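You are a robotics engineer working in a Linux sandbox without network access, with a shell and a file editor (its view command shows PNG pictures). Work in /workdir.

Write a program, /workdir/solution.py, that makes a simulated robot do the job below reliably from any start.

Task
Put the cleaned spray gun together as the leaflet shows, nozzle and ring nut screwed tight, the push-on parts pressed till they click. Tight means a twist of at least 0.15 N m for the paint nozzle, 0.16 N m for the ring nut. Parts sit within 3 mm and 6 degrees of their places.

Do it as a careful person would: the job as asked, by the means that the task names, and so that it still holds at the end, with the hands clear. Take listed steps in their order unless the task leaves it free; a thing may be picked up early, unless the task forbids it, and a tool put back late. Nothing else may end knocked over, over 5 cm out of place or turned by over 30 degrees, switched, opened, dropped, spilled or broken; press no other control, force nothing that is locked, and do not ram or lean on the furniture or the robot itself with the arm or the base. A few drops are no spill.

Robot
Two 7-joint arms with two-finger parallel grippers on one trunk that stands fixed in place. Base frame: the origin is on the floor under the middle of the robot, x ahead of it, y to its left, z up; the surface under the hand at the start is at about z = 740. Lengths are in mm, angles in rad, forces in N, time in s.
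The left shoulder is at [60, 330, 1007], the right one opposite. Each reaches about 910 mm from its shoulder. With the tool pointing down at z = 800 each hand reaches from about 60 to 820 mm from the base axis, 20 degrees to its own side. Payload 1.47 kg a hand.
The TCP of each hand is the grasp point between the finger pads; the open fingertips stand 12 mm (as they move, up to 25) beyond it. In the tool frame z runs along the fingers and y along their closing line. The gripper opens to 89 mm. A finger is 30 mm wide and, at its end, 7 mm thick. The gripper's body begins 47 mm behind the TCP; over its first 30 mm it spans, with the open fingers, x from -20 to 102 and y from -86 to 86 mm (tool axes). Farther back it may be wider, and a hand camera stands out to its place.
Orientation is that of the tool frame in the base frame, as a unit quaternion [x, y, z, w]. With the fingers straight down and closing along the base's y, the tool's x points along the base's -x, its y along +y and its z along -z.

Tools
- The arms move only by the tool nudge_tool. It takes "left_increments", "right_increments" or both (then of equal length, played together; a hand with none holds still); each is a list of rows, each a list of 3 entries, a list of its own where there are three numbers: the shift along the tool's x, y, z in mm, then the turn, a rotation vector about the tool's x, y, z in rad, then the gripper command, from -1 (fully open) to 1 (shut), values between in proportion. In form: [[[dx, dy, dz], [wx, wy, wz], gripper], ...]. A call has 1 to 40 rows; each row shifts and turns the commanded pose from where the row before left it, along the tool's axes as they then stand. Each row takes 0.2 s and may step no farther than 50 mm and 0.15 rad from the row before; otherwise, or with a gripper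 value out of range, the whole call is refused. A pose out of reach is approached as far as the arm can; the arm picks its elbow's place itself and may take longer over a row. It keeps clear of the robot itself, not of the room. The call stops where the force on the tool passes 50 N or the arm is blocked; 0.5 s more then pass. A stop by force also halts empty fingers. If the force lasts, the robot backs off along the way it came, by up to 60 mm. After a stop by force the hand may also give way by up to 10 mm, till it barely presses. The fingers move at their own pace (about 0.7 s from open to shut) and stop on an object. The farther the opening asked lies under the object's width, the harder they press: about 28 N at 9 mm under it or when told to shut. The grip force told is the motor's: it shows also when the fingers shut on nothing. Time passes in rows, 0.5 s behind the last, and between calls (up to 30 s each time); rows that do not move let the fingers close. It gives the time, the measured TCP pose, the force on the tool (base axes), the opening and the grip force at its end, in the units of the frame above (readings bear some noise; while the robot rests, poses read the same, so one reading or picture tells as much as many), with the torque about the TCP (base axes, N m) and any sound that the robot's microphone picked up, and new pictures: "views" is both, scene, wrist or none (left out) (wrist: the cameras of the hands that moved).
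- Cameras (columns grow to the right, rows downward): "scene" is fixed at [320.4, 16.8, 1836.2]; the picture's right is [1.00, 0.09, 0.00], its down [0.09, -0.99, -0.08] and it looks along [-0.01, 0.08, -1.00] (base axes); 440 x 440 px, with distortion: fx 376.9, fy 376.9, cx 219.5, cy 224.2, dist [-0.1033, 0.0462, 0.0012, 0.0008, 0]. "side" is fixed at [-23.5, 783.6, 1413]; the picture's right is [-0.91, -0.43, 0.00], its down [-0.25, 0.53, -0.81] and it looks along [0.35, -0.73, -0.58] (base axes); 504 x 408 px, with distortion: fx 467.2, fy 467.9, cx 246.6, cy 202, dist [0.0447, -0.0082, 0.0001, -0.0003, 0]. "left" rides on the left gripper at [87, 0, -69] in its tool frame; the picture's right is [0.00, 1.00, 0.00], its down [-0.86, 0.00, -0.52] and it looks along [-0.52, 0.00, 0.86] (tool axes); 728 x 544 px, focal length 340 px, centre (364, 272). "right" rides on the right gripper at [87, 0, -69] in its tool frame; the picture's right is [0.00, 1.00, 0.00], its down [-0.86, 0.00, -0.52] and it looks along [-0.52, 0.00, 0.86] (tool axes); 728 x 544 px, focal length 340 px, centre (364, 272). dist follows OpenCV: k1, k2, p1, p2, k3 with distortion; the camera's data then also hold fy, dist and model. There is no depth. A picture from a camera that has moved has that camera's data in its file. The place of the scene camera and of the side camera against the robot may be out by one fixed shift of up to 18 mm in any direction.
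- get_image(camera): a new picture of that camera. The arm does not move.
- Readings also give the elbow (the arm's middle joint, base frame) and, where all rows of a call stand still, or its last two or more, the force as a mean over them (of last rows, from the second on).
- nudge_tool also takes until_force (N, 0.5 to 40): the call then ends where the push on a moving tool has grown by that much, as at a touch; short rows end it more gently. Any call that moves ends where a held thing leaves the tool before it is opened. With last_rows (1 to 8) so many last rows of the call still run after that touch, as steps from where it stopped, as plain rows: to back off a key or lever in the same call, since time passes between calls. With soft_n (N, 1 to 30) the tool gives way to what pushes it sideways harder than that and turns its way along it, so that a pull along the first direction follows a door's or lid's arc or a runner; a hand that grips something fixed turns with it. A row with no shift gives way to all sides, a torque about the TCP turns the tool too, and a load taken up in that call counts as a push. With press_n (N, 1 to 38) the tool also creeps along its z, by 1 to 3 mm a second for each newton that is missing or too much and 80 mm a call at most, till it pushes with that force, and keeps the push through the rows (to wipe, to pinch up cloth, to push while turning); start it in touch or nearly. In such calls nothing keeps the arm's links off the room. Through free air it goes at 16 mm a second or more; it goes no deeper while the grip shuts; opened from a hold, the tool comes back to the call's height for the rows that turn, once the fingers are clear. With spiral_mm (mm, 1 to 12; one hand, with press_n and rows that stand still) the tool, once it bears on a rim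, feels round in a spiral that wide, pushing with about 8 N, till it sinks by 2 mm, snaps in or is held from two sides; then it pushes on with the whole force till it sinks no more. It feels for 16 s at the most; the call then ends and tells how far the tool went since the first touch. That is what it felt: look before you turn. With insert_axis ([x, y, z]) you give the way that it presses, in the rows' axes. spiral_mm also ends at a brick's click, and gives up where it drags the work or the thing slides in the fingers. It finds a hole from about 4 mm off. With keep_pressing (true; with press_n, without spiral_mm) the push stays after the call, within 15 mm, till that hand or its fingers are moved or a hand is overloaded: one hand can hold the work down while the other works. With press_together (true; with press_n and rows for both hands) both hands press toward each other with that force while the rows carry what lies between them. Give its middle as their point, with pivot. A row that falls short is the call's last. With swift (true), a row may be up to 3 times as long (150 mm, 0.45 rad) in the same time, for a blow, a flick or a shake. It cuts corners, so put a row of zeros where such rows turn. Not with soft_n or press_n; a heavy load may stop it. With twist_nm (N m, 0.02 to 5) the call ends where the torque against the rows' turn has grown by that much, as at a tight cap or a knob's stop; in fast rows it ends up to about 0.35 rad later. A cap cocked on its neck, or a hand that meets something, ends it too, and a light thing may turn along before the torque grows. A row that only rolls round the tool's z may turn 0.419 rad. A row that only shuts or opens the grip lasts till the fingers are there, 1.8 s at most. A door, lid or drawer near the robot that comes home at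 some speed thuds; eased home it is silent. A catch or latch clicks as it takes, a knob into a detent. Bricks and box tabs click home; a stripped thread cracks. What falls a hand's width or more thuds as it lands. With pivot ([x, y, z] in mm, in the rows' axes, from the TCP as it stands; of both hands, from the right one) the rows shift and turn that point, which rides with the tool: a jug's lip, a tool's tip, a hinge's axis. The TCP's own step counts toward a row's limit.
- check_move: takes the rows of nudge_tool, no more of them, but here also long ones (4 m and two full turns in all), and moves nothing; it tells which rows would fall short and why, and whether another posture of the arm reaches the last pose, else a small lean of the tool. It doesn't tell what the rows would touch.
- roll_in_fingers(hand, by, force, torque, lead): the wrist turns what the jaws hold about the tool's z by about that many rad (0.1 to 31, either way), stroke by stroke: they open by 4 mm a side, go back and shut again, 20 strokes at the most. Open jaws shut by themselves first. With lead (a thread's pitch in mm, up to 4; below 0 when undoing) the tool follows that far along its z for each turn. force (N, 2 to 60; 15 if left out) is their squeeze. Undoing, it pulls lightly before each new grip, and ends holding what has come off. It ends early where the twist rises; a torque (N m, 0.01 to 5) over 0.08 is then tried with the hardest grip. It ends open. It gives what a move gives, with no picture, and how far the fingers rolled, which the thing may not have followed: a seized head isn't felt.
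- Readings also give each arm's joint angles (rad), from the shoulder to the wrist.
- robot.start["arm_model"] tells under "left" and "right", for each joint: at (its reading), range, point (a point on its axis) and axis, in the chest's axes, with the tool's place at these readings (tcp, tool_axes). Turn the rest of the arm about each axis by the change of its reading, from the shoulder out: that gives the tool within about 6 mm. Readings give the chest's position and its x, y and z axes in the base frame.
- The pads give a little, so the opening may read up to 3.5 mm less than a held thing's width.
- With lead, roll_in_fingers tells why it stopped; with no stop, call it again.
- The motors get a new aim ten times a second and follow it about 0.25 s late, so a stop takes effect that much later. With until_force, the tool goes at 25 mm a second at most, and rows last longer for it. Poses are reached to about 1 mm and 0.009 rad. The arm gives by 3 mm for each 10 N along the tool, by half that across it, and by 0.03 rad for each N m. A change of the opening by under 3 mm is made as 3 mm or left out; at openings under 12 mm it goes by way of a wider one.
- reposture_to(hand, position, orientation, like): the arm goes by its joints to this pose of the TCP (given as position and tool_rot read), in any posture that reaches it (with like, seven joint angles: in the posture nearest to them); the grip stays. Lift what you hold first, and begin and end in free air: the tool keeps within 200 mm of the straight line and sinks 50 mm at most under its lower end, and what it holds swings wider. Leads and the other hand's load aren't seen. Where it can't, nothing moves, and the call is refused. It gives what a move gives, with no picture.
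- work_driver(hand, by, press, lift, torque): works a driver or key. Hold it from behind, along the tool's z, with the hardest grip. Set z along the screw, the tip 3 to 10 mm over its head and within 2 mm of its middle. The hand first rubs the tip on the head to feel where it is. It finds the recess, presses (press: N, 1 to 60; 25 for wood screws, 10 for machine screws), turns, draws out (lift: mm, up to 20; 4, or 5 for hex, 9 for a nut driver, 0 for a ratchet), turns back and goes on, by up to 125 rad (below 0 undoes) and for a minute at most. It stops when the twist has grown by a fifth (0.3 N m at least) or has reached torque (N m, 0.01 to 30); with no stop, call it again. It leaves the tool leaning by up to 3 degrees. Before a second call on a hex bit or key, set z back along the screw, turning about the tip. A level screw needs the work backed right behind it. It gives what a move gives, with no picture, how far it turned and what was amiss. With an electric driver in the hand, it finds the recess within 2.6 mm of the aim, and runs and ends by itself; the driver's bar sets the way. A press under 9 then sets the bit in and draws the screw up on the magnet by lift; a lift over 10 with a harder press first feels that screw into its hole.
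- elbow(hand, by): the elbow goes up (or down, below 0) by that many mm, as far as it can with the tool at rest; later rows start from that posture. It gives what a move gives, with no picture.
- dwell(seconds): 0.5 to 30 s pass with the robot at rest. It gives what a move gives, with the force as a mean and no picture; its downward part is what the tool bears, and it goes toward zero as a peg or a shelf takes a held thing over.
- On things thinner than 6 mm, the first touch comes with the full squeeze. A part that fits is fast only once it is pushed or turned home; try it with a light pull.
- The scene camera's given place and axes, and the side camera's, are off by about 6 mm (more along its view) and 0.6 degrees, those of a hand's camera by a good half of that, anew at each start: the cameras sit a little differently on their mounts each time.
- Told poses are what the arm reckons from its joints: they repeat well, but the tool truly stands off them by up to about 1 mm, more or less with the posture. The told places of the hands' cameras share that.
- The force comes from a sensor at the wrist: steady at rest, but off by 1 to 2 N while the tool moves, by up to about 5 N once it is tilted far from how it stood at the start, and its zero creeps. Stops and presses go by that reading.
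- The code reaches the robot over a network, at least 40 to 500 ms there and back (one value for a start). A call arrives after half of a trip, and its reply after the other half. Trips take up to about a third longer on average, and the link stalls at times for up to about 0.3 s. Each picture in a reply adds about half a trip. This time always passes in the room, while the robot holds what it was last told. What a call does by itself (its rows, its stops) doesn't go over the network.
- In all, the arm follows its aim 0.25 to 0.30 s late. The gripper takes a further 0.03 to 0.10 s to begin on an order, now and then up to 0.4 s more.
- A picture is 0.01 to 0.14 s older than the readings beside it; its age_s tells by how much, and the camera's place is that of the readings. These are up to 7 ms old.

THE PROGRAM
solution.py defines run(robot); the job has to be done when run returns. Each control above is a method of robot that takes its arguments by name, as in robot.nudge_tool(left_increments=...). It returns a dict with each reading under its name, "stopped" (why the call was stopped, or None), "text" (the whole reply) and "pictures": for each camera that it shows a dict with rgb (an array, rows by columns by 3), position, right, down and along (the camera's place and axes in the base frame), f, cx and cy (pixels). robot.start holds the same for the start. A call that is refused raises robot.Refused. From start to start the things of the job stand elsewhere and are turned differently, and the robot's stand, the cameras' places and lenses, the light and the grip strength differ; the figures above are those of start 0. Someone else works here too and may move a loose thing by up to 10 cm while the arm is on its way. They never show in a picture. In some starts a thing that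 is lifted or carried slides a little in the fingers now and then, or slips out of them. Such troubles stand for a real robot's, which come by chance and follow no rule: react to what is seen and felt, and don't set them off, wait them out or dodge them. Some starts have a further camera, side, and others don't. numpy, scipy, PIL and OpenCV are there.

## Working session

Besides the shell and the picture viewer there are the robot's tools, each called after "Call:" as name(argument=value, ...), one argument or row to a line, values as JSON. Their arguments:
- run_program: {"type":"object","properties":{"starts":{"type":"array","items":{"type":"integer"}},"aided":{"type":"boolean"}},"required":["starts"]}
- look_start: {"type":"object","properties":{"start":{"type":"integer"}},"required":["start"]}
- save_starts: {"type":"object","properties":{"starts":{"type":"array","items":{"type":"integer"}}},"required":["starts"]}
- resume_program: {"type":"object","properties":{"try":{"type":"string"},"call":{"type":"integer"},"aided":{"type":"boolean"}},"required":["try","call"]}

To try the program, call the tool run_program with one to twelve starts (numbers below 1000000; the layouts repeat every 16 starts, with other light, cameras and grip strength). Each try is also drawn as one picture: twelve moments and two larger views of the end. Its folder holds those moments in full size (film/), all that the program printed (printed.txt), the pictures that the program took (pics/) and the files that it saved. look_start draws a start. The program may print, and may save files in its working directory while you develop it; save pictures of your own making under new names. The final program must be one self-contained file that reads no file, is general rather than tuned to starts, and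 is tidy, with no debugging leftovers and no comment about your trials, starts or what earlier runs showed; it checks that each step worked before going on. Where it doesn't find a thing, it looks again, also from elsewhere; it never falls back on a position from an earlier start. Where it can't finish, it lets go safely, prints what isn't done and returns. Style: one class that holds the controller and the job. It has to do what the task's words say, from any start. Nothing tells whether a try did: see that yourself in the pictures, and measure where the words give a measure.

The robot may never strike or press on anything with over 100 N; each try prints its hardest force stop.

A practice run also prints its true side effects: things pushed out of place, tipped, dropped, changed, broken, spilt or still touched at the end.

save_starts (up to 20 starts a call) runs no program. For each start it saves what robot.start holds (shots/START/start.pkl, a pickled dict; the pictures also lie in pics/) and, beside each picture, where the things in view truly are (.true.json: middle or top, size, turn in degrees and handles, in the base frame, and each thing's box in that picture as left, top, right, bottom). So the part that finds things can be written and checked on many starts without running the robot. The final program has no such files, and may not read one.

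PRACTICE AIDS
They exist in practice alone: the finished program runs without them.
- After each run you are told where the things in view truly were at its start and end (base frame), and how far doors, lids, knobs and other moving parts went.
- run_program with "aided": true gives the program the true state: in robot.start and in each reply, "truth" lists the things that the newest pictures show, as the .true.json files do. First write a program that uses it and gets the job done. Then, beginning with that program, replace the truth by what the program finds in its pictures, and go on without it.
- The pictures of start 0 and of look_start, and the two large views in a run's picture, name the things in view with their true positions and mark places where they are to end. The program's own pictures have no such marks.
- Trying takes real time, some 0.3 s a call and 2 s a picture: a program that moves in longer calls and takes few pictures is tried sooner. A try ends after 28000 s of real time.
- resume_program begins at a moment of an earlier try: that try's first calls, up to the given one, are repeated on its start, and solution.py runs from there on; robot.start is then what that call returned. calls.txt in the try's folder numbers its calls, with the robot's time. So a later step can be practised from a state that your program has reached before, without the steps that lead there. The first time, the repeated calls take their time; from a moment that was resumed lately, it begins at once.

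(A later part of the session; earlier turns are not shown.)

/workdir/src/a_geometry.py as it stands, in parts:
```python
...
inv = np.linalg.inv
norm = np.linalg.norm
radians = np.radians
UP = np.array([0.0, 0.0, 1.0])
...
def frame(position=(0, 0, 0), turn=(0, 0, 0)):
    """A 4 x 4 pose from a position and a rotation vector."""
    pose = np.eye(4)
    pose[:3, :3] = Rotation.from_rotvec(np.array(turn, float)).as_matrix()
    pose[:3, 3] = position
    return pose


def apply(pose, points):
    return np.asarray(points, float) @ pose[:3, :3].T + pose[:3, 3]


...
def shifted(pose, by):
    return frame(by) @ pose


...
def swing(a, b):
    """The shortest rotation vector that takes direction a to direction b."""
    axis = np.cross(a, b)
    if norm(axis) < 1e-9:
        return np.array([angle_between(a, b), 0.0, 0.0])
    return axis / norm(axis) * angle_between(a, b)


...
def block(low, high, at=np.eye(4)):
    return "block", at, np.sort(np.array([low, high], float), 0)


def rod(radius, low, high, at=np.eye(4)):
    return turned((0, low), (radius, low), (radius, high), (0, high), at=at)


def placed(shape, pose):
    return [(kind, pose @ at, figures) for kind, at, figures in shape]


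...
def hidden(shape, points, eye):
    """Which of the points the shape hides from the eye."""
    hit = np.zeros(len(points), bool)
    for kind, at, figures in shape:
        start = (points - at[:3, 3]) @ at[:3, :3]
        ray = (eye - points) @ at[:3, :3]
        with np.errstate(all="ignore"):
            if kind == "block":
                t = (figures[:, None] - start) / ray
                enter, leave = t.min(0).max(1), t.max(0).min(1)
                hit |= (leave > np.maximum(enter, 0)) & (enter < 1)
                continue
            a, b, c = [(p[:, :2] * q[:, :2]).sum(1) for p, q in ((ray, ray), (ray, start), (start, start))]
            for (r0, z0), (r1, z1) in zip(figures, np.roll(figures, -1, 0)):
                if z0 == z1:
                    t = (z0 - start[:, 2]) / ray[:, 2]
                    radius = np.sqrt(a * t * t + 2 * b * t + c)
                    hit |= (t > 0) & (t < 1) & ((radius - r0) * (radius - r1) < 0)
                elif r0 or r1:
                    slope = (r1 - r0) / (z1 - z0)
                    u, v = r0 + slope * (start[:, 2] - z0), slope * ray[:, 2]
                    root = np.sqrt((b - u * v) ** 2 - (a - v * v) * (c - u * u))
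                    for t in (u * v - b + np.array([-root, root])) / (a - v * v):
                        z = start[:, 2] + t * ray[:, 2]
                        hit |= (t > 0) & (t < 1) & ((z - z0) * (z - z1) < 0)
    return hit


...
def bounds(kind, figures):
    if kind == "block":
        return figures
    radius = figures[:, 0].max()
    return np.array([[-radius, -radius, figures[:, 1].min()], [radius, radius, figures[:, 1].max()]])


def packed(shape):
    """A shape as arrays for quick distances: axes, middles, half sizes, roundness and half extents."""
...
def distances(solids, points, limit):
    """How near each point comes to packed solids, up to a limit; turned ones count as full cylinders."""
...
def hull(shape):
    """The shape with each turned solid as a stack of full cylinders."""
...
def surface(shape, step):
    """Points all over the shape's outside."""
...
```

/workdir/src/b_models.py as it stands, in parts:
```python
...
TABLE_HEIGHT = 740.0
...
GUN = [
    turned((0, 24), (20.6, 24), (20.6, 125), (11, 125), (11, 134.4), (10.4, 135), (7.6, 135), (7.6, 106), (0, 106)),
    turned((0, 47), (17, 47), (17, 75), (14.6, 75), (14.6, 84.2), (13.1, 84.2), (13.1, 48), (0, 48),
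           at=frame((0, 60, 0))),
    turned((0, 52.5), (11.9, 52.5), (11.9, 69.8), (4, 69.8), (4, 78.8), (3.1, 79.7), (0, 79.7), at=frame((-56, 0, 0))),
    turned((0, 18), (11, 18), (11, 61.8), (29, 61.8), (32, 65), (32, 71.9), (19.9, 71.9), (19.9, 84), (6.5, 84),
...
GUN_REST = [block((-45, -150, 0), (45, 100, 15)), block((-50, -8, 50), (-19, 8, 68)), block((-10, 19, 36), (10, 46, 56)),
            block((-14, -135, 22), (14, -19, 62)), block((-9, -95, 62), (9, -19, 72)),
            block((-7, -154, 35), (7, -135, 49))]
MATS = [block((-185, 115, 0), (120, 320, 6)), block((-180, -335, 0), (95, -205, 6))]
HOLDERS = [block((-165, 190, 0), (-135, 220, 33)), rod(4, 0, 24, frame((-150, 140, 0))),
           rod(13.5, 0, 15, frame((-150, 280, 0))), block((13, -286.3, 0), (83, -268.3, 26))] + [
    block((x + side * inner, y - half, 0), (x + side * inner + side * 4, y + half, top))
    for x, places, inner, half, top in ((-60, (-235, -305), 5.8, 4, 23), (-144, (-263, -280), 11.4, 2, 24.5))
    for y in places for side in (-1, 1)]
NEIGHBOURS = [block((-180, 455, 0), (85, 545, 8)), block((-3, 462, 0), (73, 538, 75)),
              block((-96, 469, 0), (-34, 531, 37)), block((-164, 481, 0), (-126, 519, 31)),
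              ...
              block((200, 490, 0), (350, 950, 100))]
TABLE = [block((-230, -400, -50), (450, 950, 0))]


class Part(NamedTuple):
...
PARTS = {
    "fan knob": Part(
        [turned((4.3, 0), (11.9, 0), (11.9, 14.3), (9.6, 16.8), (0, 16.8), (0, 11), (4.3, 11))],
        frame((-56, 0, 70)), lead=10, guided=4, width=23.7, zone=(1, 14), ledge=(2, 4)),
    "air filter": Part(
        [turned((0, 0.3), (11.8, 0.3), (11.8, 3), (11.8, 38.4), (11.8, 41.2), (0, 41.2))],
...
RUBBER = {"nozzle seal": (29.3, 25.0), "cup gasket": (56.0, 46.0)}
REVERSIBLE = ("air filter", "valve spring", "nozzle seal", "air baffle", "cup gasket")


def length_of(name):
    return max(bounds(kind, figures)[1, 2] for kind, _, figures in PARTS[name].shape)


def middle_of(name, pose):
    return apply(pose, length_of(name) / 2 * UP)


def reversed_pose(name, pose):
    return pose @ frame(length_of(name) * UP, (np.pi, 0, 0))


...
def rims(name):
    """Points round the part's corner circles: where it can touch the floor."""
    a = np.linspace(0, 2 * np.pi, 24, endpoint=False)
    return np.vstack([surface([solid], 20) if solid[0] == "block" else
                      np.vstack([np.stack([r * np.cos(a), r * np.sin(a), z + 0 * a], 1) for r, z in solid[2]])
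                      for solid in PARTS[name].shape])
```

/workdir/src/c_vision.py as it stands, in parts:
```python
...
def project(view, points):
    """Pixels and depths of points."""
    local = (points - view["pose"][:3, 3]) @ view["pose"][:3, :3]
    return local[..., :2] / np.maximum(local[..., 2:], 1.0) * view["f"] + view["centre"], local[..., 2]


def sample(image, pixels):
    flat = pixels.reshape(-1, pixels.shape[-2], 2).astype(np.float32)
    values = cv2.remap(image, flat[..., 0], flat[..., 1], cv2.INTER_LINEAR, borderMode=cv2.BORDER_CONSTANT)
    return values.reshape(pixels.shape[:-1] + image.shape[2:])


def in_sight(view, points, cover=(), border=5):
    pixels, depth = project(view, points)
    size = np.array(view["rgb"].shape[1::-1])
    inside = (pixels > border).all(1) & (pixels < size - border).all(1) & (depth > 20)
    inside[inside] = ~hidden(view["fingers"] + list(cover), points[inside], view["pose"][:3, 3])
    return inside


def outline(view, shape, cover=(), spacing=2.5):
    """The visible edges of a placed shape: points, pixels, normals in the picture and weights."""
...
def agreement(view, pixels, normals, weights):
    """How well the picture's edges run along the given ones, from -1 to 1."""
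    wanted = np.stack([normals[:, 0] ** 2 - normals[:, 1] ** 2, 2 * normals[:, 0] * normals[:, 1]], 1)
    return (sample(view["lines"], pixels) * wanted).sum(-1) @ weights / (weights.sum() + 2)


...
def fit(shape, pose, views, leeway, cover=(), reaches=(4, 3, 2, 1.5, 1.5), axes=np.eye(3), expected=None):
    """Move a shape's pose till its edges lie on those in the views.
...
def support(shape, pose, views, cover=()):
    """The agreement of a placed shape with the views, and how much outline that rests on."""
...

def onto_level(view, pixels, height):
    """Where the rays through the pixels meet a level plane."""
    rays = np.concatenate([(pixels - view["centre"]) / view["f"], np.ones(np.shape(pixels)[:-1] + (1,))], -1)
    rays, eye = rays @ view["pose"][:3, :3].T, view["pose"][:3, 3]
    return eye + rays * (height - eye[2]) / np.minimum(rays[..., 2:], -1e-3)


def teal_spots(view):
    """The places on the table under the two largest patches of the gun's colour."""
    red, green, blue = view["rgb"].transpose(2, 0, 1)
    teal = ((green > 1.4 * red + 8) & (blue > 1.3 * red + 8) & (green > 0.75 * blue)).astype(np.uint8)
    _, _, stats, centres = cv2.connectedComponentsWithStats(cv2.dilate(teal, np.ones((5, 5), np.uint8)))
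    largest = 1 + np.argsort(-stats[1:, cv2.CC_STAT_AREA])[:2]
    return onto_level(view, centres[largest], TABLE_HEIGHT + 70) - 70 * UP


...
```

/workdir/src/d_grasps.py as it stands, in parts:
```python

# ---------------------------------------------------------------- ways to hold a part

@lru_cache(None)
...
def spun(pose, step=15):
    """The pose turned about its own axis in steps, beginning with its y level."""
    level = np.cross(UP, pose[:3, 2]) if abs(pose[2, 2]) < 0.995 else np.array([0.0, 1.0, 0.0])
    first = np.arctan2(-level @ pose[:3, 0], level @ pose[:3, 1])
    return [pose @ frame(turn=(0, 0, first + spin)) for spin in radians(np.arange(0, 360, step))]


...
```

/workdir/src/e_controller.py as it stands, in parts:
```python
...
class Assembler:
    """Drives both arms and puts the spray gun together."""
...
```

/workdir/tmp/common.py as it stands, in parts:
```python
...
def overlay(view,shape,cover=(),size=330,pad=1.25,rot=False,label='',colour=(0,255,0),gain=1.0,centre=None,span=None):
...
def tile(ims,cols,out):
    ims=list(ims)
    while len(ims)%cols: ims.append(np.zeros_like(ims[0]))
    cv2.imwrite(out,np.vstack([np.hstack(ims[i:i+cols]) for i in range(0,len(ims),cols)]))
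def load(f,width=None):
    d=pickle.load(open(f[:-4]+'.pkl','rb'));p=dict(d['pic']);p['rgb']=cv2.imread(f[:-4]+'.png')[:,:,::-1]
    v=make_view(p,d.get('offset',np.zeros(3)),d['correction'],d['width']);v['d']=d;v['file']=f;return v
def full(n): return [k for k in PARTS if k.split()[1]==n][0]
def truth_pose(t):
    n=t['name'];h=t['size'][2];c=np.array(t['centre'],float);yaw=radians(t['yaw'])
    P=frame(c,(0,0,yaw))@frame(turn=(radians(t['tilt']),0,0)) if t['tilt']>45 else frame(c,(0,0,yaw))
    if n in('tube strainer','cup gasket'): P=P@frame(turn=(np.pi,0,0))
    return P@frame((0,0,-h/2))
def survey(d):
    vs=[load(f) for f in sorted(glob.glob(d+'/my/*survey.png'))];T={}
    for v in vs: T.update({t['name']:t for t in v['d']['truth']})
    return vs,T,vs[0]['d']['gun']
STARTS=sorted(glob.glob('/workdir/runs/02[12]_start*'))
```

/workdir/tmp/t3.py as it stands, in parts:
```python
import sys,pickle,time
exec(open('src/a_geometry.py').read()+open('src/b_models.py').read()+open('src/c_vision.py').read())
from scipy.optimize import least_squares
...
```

View /workdir/tmp/a.png

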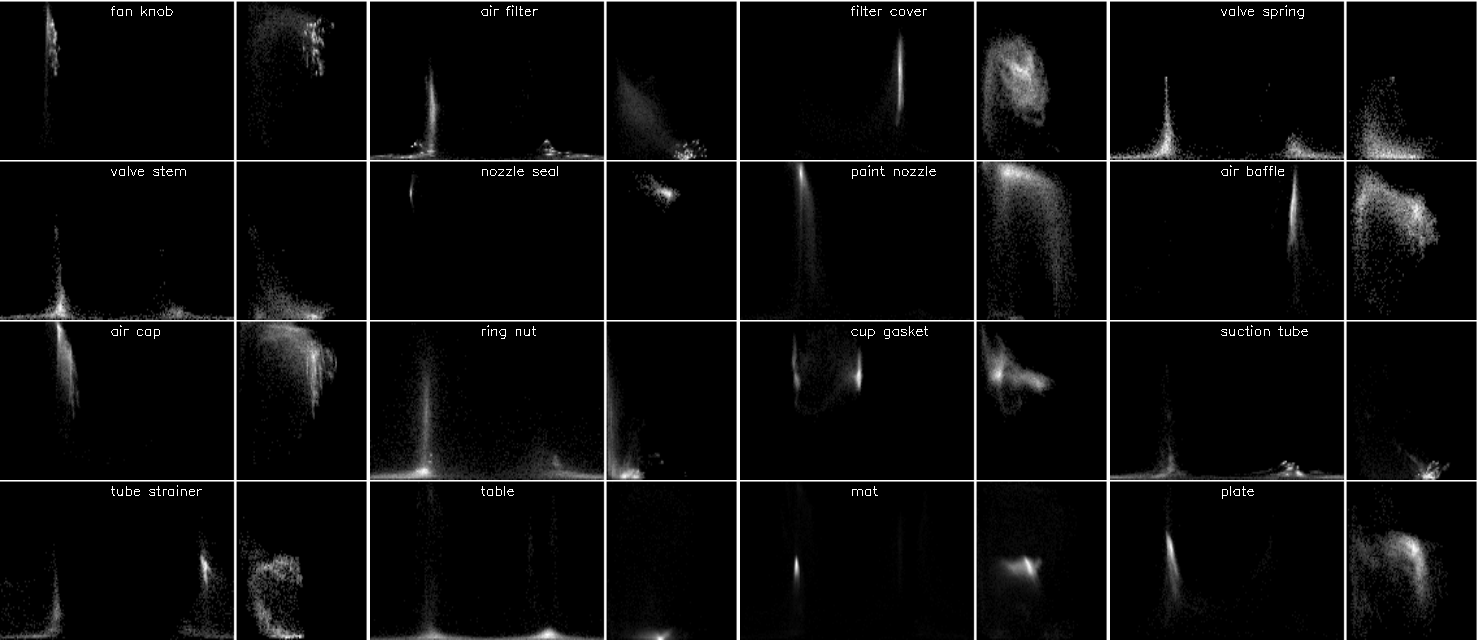

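```bash
cd /workdir && python3 - <<'E'
s=open('src/a_geometry.py').read()
s=s.replace('''            if kind == "block":
                t = (figures[:, None] - start) / ray
                enter, leave = t.min(0).max(1), t.max(0).min(1)
                hit |= (leave > np.maximum(enter, 0)) & (enter < 1)
                continue
''','''            t = (bounds(kind, figures)[:, None] - start) / ray
            enter, leave = t.min(0).max(1), t.max(0).min(1)
            boxed = (leave > np.maximum(enter, 0)) & (enter < 1)
            if kind == "block" or not boxed.any():
                hit |= boxed
                continue
''')
open('src/a_geometry.py','w').write(s)
s=open('src/b_models.py').read()
s=s.replace('''NEIGHBOURS = [''','''SCREWS = [rod(6, 0, 7, frame((x, y, 0))) for xs, ys in (((-177, 112), (123, 312)), ((-172, 87), (-327, -213)))
          for x in xs for y in ys]
NEIGHBOURS = [''')
s=s.replace('''TABLE = [block((-230, -400, -50), (450, 950, 0))]
''','''TABLE = [block((-230, -400, -50), (450, 950, 0))]
LEAFLET = [block((0, -210, 0), (2, 210, 325), frame(turn=(0, 0.62, 0))), block((185, -210, 0), (193, 210, 265))]
''')
s=s.replace('''REVERSIBLE = ("air filter", "valve spring", "nozzle seal", "air baffle", "cup gasket")
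''','''REVERSIBLE = ("air filter", "valve spring", "nozzle seal", "air baffle", "cup gasket")
DARK_BAND = {"suction tube": 15.0, "tube strainer": 6.0}    # its height; it tells the part's two ends apart
IN_HOLDER = {"nozzle seal": frame((-150, 280, 15)), "cup gasket": frame((48, -274.8, 35), (np.pi / 2, 0, 0)),
             "suction tube": frame((-60, -220, 22.5), (np.pi / 2, 0, 0)),
             "tube strainer": frame((-144, -260, 24), (np.pi / 2, 0, 0))}
# Ranges of hue, saturation, brightness against the table's, and contrast to the surroundings.
GREY = (-60, 300), (0, 0.35), (0, 9), (0.2, 9)
BRASS = (27, 58), (0.66, 1), (0.25, 9), (0, 9)
TINTS = {"fan knob": ((7, 29), (0.62, 1), (0.5, 9), (0, 9)), "filter cover": ((172, 198), (0.28, 1), (0.1, 9), (0, 9)),
         "nozzle seal": ((-12, 8), (0.58, 1), (0.3, 9), (0, 9)), "air baffle": ((210, 236), (0.42, 1), (0.1, 9), (0, 9)),
         "ring nut": ((-60, 300), (0, 0.4), (0, 0.55), (0, 9)), "cup gasket": ((100, 145), (0.4, 1), (0.1, 9), (0, 9)),
         "tube strainer": ((242, 280), (0.22, 1), (0.15, 9), (0, 9)), "paint nozzle": BRASS, "air cap": BRASS,
         "air filter": GREY, "valve spring": GREY, "valve stem": GREY, "suction tube": GREY}
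''')
open('src/b_models.py','w').write(s)

s=open('src/c_vision.py').read()
s=s.replace('''def onto_level(''','''def sweep(shape, pose, views, reach, cover=()):
    """Slide a shape along the table to where its outline suits all the views best."""
    steps = np.arange(-reach, reach + 0.1, 1.25)
    offsets = np.stack(np.meshgrid(steps, steps, 0), -1).reshape(-1, 3)
    total, amount = np.zeros(len(offsets)), 1e-9
    for view in views:
        points, pixels, normals, weights = outline(view, placed(shape, pose), cover, 4.0)
        if len(points):
            shifts = project(view, points.mean(0) + offsets)[0] - project(view, points.mean(0))[0]
            total += agreement(view, pixels + shifts[:, None], normals, weights) * weights.sum()
            amount += weights.sum()
    return shifted(pose, offsets[total.argmax()]), total.max() / amount


def onto_level(''')
s=s.replace('''def teal_spots(''','''def tints(view, table):
    """The picture as hue, saturation, brightness and contrast, against the grey at some points of the table."""
    grey = np.median(sample(view["rgb"], project(view, table)[0]), axis=0)
    hue, saturation, brightness = cv2.split(cv2.cvtColor(view["rgb"] / grey, cv2.COLOR_RGB2HSV))
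    contrast = abs(view["rgb"] - cv2.medianBlur(view["rgb"].astype(np.uint8), 51)) / grey
    return np.dstack([(hue + 60) % 360 - 60, saturation, brightness, contrast.max(2)])


def tinted(view, name, pixels):
    """Which of the pixels have a part's colour."""
    low, high = np.transpose(TINTS[name])
    columns, rows = np.clip(np.round(pixels).astype(int), 0, np.array(view["rgb"].shape[1::-1]) - 1).T
    values = view["tints"][rows, columns]
    return ((values >= low) & (values <= high)).all(1)


def overlap(name, pose, views, cover):
    """How well a part's silhouette coincides with the patch of its colour, from 0 to 1."""
    shape, both, either = placed(PARTS[name].shape, pose), 0, 1
    for view in views:
        corners, eye = project(view, apply(pose, rims(name)))[0], view["pose"][:3, 3]
        spans = [np.linspace(low - 8, high + 8, 30) for low, high in zip(corners.min(0), corners.max(0))]
        pixels = np.stack(np.meshgrid(*spans), -1).reshape(-1, 2)
        pixels = pixels[in_sight(view, onto_level(view, pixels, middle_of(name, pose)[2]), cover)]
        inside, coloured = hidden(shape, onto_level(view, pixels, TABLE_HEIGHT - 5), eye), tinted(view, name, pixels)
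        both, either = both + (inside & coloured).sum(), either + (inside | coloured).sum()
    return both / either


def right_way_round(name, pose, views):
    """The pose, reversed if the part's dark band is at the other end."""
    if name not in DARK_BAND:
        return pose
    poses = pose, reversed_pose(name, pose)
    bands = np.array([apply(way, DARK_BAND[name] * UP) for way in poses])
    shade = np.zeros(2)
    for view in views:
        if in_sight(view, bands).all():
            sight = view["pose"][:3, 3] - bands
            sight -= np.outer(sight @ pose[:3, 2], pose[:3, 2])
            facing = bands + sight / norm(sight, axis=1)[:, None] * PARTS[name].width / 2
            shade += sample(view["rgb"], project(view, facing)[0])[:, 1]
    return poses[shade.argmin()]


def teal_spots(''')
open('src/c_vision.py','w').write(s)

s=open('src/d_grasps.py').read()
s=s.replace('''# ---------------------------------------------------------------- ways to hold a part
''','''# ---------------------------------------------------------------- ways for a part to lie and to be held

@lru_cache(None)
def attitudes(name):
    """Poses about its middle in which a part may lie: on either end, propped on an edge, or on its side."""
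    ends = [0] if name in REVERSIBLE else [0, np.pi]
    turns = [frame(turn=tilt) @ frame(turn=(end, 0, 0)) for end in ends
             for tilt in ((0, 0, 0), (0.3, 0, 0), (-0.3, 0, 0), (0, 0.3, 0), (0, -0.3, 0))]
    step = 7.5 if name == "suction tube" else 15
    turns += [frame(turn=yaw * UP) @ frame(turn=(np.pi / 2, 0, 0))
              for yaw in radians(np.arange(0, 180 * len(ends), step))]
    return [turn @ frame(-length_of(name) / 2 * UP) for turn in turns]

''')
open('src/d_grasps.py','w').write(s)
E
cat > src/g_finding.py <<'E'

    # ------------------------------------------------------------ finding the parts

    def cover(self, without=None):
        """What may hide a part."""
        shape = placed(GUN + GUN_REST[1:] + HOLDERS, self.gun)
        for name, pose in {**self.loose, **self.fitted}.items():
            if name != without:
                shape += placed(PARTS[name].shape, pose)
        return shape

    def locate(self, name, pose, views):
        """The pose of a part that lies about as given, and the views' support for it."""
        shape, cover = PARTS[name].shape, self.cover(name)
        if name == "air cap":
            pose = max(spun(pose, 10)[:18], key=lambda turned_pose: support(shape[1:], turned_pose, views)[0])
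        pose = fit(shape, pose, views, (4, 4, 4, 0.15, 0.15, 0.15), cover)
        middle, upright = middle_of(name, pose), abs(pose[2, 2]) > np.cos(0.08)
        level = frame(middle, swing(pose[:3, 2], np.sign(pose[2, 2]) * UP) * upright) @ shifted(pose, -middle)
        gap = distances(packed(self.floor()), apply(level, rims(name)), 5).min()
        if abs(gap) < 2.5 and (upright or name not in IN_HOLDER):
            tilt = 0.001 if upright else 0.05
            pose = fit(shape, shifted(level, -gap * UP), views, (2, 2, 0.1, tilt, tilt, 0.1), cover, (2, 1.5))
        return pose, support(shape, pose, views, cover)[0]

    def spots(self, names, views):
        """For each part, the places on the bench at which the views agree best on its colour."""
        grid = np.stack(np.meshgrid(np.arange(-228, 350, 3.0), np.arange(-398, 560, 3.0), 16), -1)[:, :, 0]
        points = apply(self.gun, grid.reshape(-1, 3))
        cover = hull(self.cover()) + placed(SCREWS + NEIGHBOURS, self.gun) + self.leaflet
        votes, voters = np.zeros((len(names), len(points))), np.full(len(points), 0.3)
        for view in views:
            weights = 1 - norm(points[:, :2] - view["pose"][:2, 3], axis=1) / 330
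            near = np.flatnonzero(weights > 0)
            pixels = project(view, points[near])[0]
            seen = in_sight(view, onto_level(view, pixels, TABLE_HEIGHT + 2), cover)
            near, pixels = near[seen], pixels[seen]
            voters[near] += weights[near]
            votes[:, near] += weights[near] * [tinted(view, name, pixels) for name in names]
        found = {}
        for name, shares in zip(names, votes / voters):
            size = (PARTS[name].width + length_of(name)) / 2 if name not in RUBBER else PARTS[name].width
            shares = cv2.GaussianBlur(shares.reshape(grid.shape[:2]) ** 2, (0, 0), max(PARTS[name].width, size) / 9)
            peaks = np.flatnonzero((shares == cv2.dilate(shares, np.ones((11, 11)))) & (shares > 0.005))
            found[name] = points[peaks[np.argsort(-shares.ravel()[peaks])[:8]]]
        return found

    def guesses(self, name, spot):
        """The poses in which a part may lie about a spot."""
        floor, poses = packed(self.floor()), []
        for attitude in attitudes(name):
            pose = shifted(attitude, spot - apply(attitude, rims(name))[:, 2].min() * UP)
            for _ in range(3):
                pose = shifted(pose, -distances(floor, apply(pose, rims(name)), 30).min() * UP)
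            poses.append(pose)
        return poses

    def recognise(self, name, guesses, views):
        """The pose near one of the guesses that suits the nearest views best, and how well it does."""
        middle, cover = middle_of(name, guesses[0]), self.cover(name)
        around = middle + 12 * UP + surface([block((-12, -12, 0), (12, 12, 1))], 12)
        views = sorted(views, key=lambda view: norm(view["pose"][:2, 3] - middle[:2])
                       + 300 * (1 - in_sight(view, around, cover, 30).mean()))[:3]
        near = [solid for solid in cover if distances(packed([solid]), middle[None], 70)[0] < 70]
        swept = [sweep(PARTS[name].shape[:1], guess, views, 10 + length_of(name) / 8, near) for guess in guesses]
        found = []
        for guess, _ in sorted(swept, key=lambda item: -item[1])[:3]:
            pose, score = self.locate(name, guess, views)
            pose = right_way_round(name, pose, views)
            found.append((pose, score + overlap(name, pose, views, cover) / 2, score))
        return max(found, key=lambda item: item[1])
E
cat > tmp/off.py <<'E'
exec(open('/workdir/tmp/common.py').read())
exec(compile(''.join(open(f).read() for f in sorted(glob.glob('/workdir/src/[d-y]_*.py'))),'src2','exec'))
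def bench(d):
    vs,T,gun=survey(d);j=Assembler.__new__(Assembler);j.gun=gun;j.loose={};j.fitted={};j.strayed={};j.leaflet=[];j.trusted=set();j.done=[]
    if 'leaflet' in T:
        t=T['leaflet'];j.leaflet=placed(LEAFLET,frame((*t['centre'][:2],740),(0,0,radians(t['yaw']+90)))@frame((-96,0,0)))
    P=apply(gun,[(x,y,0) for x in range(-220,150,12) for y in range(-390,440,12)])
    for v in vs: v['tints']=tints(v,P[in_sight(v,P,placed(GUN+GUN_REST+MATS,gun))])
    return j,vs,T
E
cat > tmp/t16.py <<'E'
exec(open('/workdir/tmp/off.py').read())
for d in STARTS:
    j,vs,T=bench(d);t=time.time()
    for n in IN_HOLDER: j.loose[n]=j.gun@IN_HOLDER[n]
    names=[n for n in PARTS if n not in IN_HOLDER]
    S=j.spots(names,vs);out=[]
    for n in names:
        e=norm(S[n][:,:2]-T[n]['centre'][:2],axis=1) if len(S[n]) else np.array([999]);out.append('%s %d/%d %.0f'%(n.split()[1],e.argmin(),len(S[n]),e.min()))
    print(d[-2:],'leaflet' in T,'%.1fs'%(time.time()-t),' | '.join(out))
E
python3 tmp/t16.py
```

```text
16 True 3.0s knob 0/8 3 | filter 0/8 28 | cover 0/2 3 | spring 1/8 135 | stem 0/8 277 | nozzle 1/6 3 | baffle 0/1 3 | cap 0/4 4 | nut 0/8 6
17 True 2.9s knob 0/8 2 | filter 0/8 100 | cover 0/4 1 | spring 0/8 130 | stem 4/8 47 | nozzle 0/6 4 | baffle 0/1 3 | cap 1/5 3 | nut 0/8 3
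18 True 3.0s knob 0/8 2 | filter 0/8 2 | cover 0/2 1 | spring 3/8 210 | stem 3/8 268 | nozzle 1/4 4 | baffle 0/1 7 | cap 0/4 3 | nut 0/8 4
19 True 2.7s knob 0/8 4 | filter 2/8 5 | cover 0/2 1 | spring 7/8 2 | stem 0/8 36 | nozzle 1/5 8 | baffle 0/1 2 | cap 0/4 5 | nut 0/8 0
20 True 2.7s knob 0/8 2 | filter 0/8 51 | cover 0/2 2 | spring 2/8 4 | stem 0/8 293 | nozzle 0/6 7 | baffle 0/1 7 | cap 1/4 1 | nut 0/8 3
21 True 2.8s knob 0/8 1 | filter 0/8 5 | cover 0/3 1 | spring 2/8 3 | stem 7/8 5 | nozzle 1/6 3 | baffle 0/1 3 | cap 0/5 6 | nut 0/8 1
22 True 2.7s knob 0/8 1 | filter 0/8 1 | cover 0/2 1 | spring 7/8 6 | stem 4/8 21 | nozzle 0/5 7 | baffle 0/1 5 | cap 1/5 4 | nut 0/8 4
23 True 2.8s knob 0/8 3 | filter 0/8 3 | cover 0/2 4 | spring 1/8 127 | stem 2/8 72 | nozzle 1/5 4 | baffle 0/1 2 | cap 0/5 1 | nut 0/8 8
24 True 2.6s knob 0/8 2 | filter 0/8 73 | cover 0/2 2 | spring 2/8 5 | stem 4/8 70 | nozzle 1/4 5 | baffle 0/1 1 | cap 0/4 4 | nut 0/8 4
25 True 2.6s knob 0/8 4 | filter 0/8 79 | cover 0/2 2 | spring 3/8 4 | stem 5/8 260 | nozzle 1/6 7 | baffle 0/1 3 | cap 0/5 2 | nut 0/8 6
26 True 2.7s knob 0/8 1 | filter 2/8 13 | cover 0/2 3 | spring 1/8 170 | stem 2/8 238 | nozzle 1/4 11 | baffle 0/1 6 | cap 0/4 6 | nut 0/8 5
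27 True 2.7s knob 0/8 3 | filter 1/8 5 | cover 0/2 1 | spring 7/8 92 | stem 1/8 48 | nozzle 1/6 6 | baffle 0/1 3 | cap 0/5 5 | nut 0/8 2
28 True 2.6s knob 0/8 2 | filter 2/8 3 | cover 0/3 3 | spring 1/8 64 | stem 6/8 1 | nozzle 1/6 5 | baffle 0/1 9 | cap 0/5 7 | nut 0/8 3
29 True 2.8s knob 0/8 2 | filter 2/8 6 | cover 0/2 2 | spring 2/8 45 | stem 1/8 8 | nozzle 1/5 5 | baffle 0/1 2 | cap 0/4 2 | nut 0/8 10
30 True 2.6s knob 0/8 3 | filter 0/8 7 | cover 0/2 2 | spring 2/8 140 | stem 7/8 4 | nozzle 0/5 7 | baffle 0/1 1 | cap 0/5 4 | nut 0/8 5
31 True 2.6s knob 0/8 3 | filter 0/8 159 | cover 0/2 3 | spring 3/8 2 | stem 0/8 110 | nozzle 1/3 2 | baffle 0/1 1 | cap 0/3 7 | nut 0/8 1
```

```bash
cd /workdir && cat > tmp/t17.py <<'E'
exec(open('/workdir/tmp/off.py').read())
ims=[]
_g=cv2.GaussianBlur
for d in [STARTS[i] for i in (0,1,2,7,10,11)]:
    j,vs,T=bench(d)
    for n in PARTS:
        if TINTS[n] is not GREY or n in IN_HOLDER: j.loose[n]=truth_pose(T[n])
    keep=[]
    def spy(a,*k): keep.append(a);return _g(a,*k)
    cv2.GaussianBlur=spy;j.spots(['valve stem'],vs);cv2.GaussianBlur=_g
    im=cv2.cvtColor((np.sqrt(keep[0])*255).astype(np.uint8),cv2.COLOR_GRAY2BGR)
    im=cv2.resize(im,None,fx=2.4,fy=2.4)
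    for n in('valve stem','valve spring','air filter'):
        p=(apply(inv(j.gun),T[n]['centre'])[:2]+(228,398))/3*2.4;cv2.circle(im,(int(p[0]),int(p[1])),22,(0,255,0),1)
    ims.append(im.transpose(1,0,2)[::-1,::-1])
tile(ims,2,'tmp/a.png')
E
python3 tmp/t17.py
```

```text
(no output)
```

View /workdir/tmp/a.png

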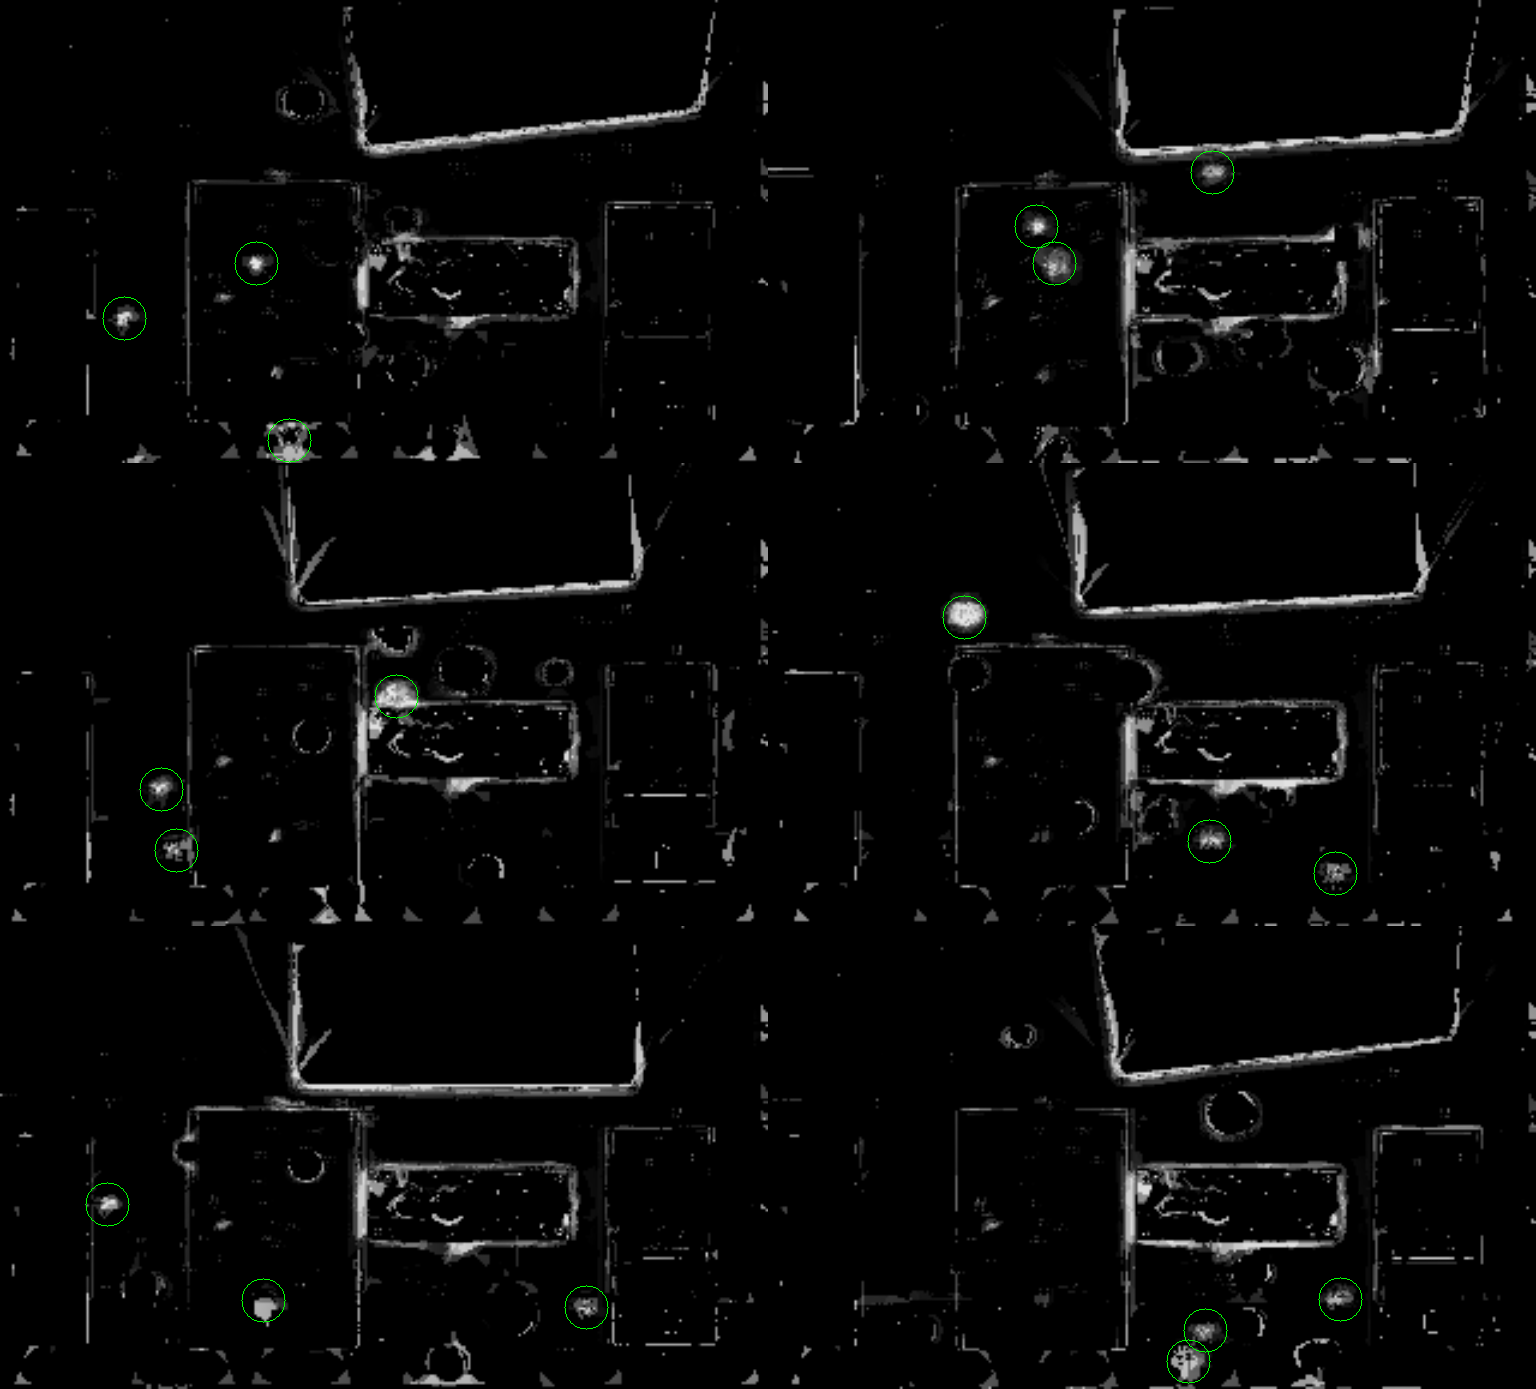

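```bash
cd /workdir && cat > tmp/t18.py <<'E'
exec(open('/workdir/tmp/off.py').read())
ims=[]
for d in STARTS[:6]:
    j,vs,T=bench(d);v=load(glob.glob(d+'/my/*top.png')[0]);v['pose']=v['told']@vs[0]['d']['correction']
    print(np.array(T['leaflet']['centre'])-j.gun[:3,3],T['leaflet']['size'],T['leaflet']['yaw'])
    ims.append(overlay(v,j.leaflet,size=500,centre=np.array([364,200]),span=364)[100:400])
for d in STARTS[:3]:
    j,vs,T=bench(d);ims.append(overlay(vs[1],j.leaflet,size=500,centre=np.array([500,150]),span=200)[100:400])
tile(ims,3,'tmp/a.png')
E
python3 tmp/t18.py
```

```text
[287.35 -93.39 131.46] [420.0, 193.0, 265.0] -83.0
[270.69 -91.91 131.71] [420.0, 193.0, 265.0] -87.0
[286.73 -18.03 133.03] [420.0, 193.0, 265.0] -86.0
[273.4    0.7  132.08] [420.0, 193.0, 265.0] -84.0
[257.05 -26.94 132.2 ] [420.0, 193.0, 265.0] -103.0
[301.3  -43.41 131.97] [420.0, 193.0, 265.0] -76.0
```

View /workdir/tmp/a.png

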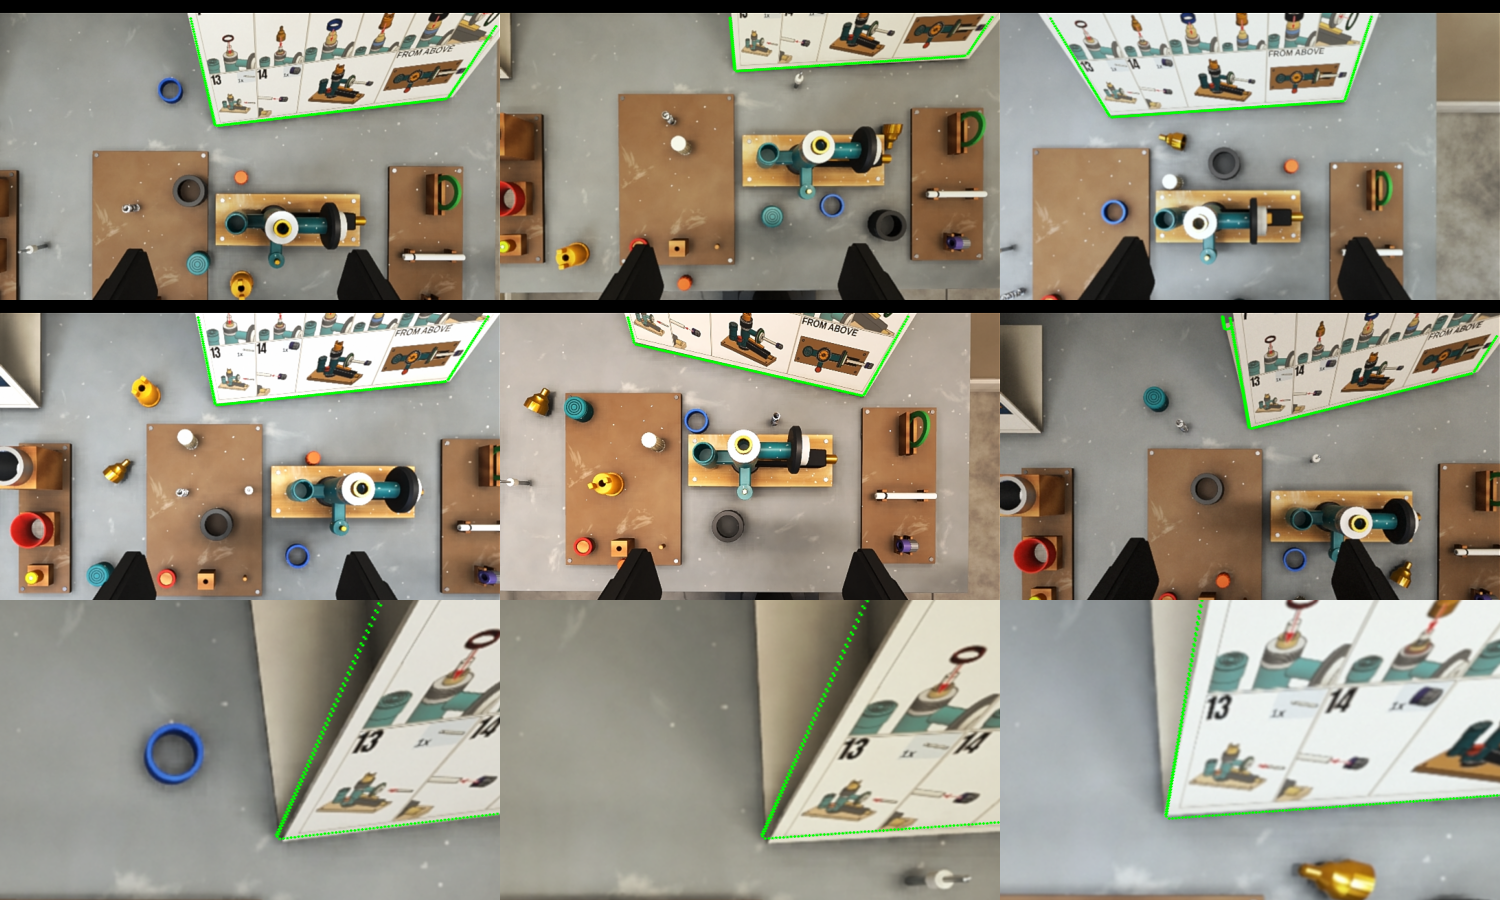

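```bash
cd /workdir && cat > tmp/t18.py <<'E'
exec(open('/workdir/tmp/off.py').read())
ims=[]
D=[bench(d) for d in STARTS[:4]]
for lean in np.arange(0.3,0.6,0.03):
    sh=[block((0,-210,0),(3,210,265/np.cos(lean)),frame((0,0,3),(0,lean,0))),block((0,-210,0),(193,210,2))];sc=[]
    for j,vs,T in D:
        t=T['leaflet'];p=frame((*t['centre'][:2],740),(0,0,radians(t['yaw']+90)))@frame((-96,0,0))
        q=fit(sh,p,vs,(5,5,.01,1e-4,1e-4,.02),reaches=(6,4,3,2));sc.append((support(sh,q,vs)[0],*(inv(p)@q)[:2,3]))
    print('%.2f'%lean,np.mean(sc,0))
E
python3 tmp/t18.py
```

```text
0.30 [ 0.68 -0.42 -1.16]
0.33 [ 0.68 -0.42 -1.12]
0.36 [ 0.68 -0.42 -1.09]
0.39 [ 0.68 -0.42 -0.95]
0.42 [ 0.69 -0.42 -0.81]
0.45 [ 0.69 -0.42 -0.7 ]
0.48 [ 0.7  -0.42 -0.79]
0.51 [ 0.7  -0.44 -0.71]
0.54 [ 0.68 -0.43 -1.  ]
0.57 [ 0.68 -0.42 -0.99]
```

```bash
cd /workdir && cat > tmp/t18.py <<'E'
exec(open('/workdir/tmp/off.py').read())
j,vs,T=bench(STARTS[0]);t=T['leaflet'];p=frame((*t['centre'][:2],740),(0,0,radians(t['yaw']+90)))@frame((-96,0,0));ims=[]
for v in (vs[1],vs[2],vs[7]):
    im=v['rgb'].astype(np.uint8)[:,:,::-1].copy()
    for lean,c in((0.35,(255,0,0)),(0.45,(0,255,0)),(0.55,(0,0,255))):
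        for y in(-210,210):
            for q in project(v,apply(p,[(z*np.tan(lean),y,z) for z in range(0,265,8)]))[0]: cv2.circle(im,(int(q[0]),int(q[1])),1,c,-1)
    ims.append(im[:260])
s=pickle.load(open('shots/0/start.pkl','rb'))['pictures']['side']['rgb'][:,:,::-1]
ims.append(cv2.resize(s[30:250,20:220],(728,260*2))[::2]);tile(ims,2,'tmp/a.png')
E
python3 tmp/t18.py
```

```text
(no output)
```

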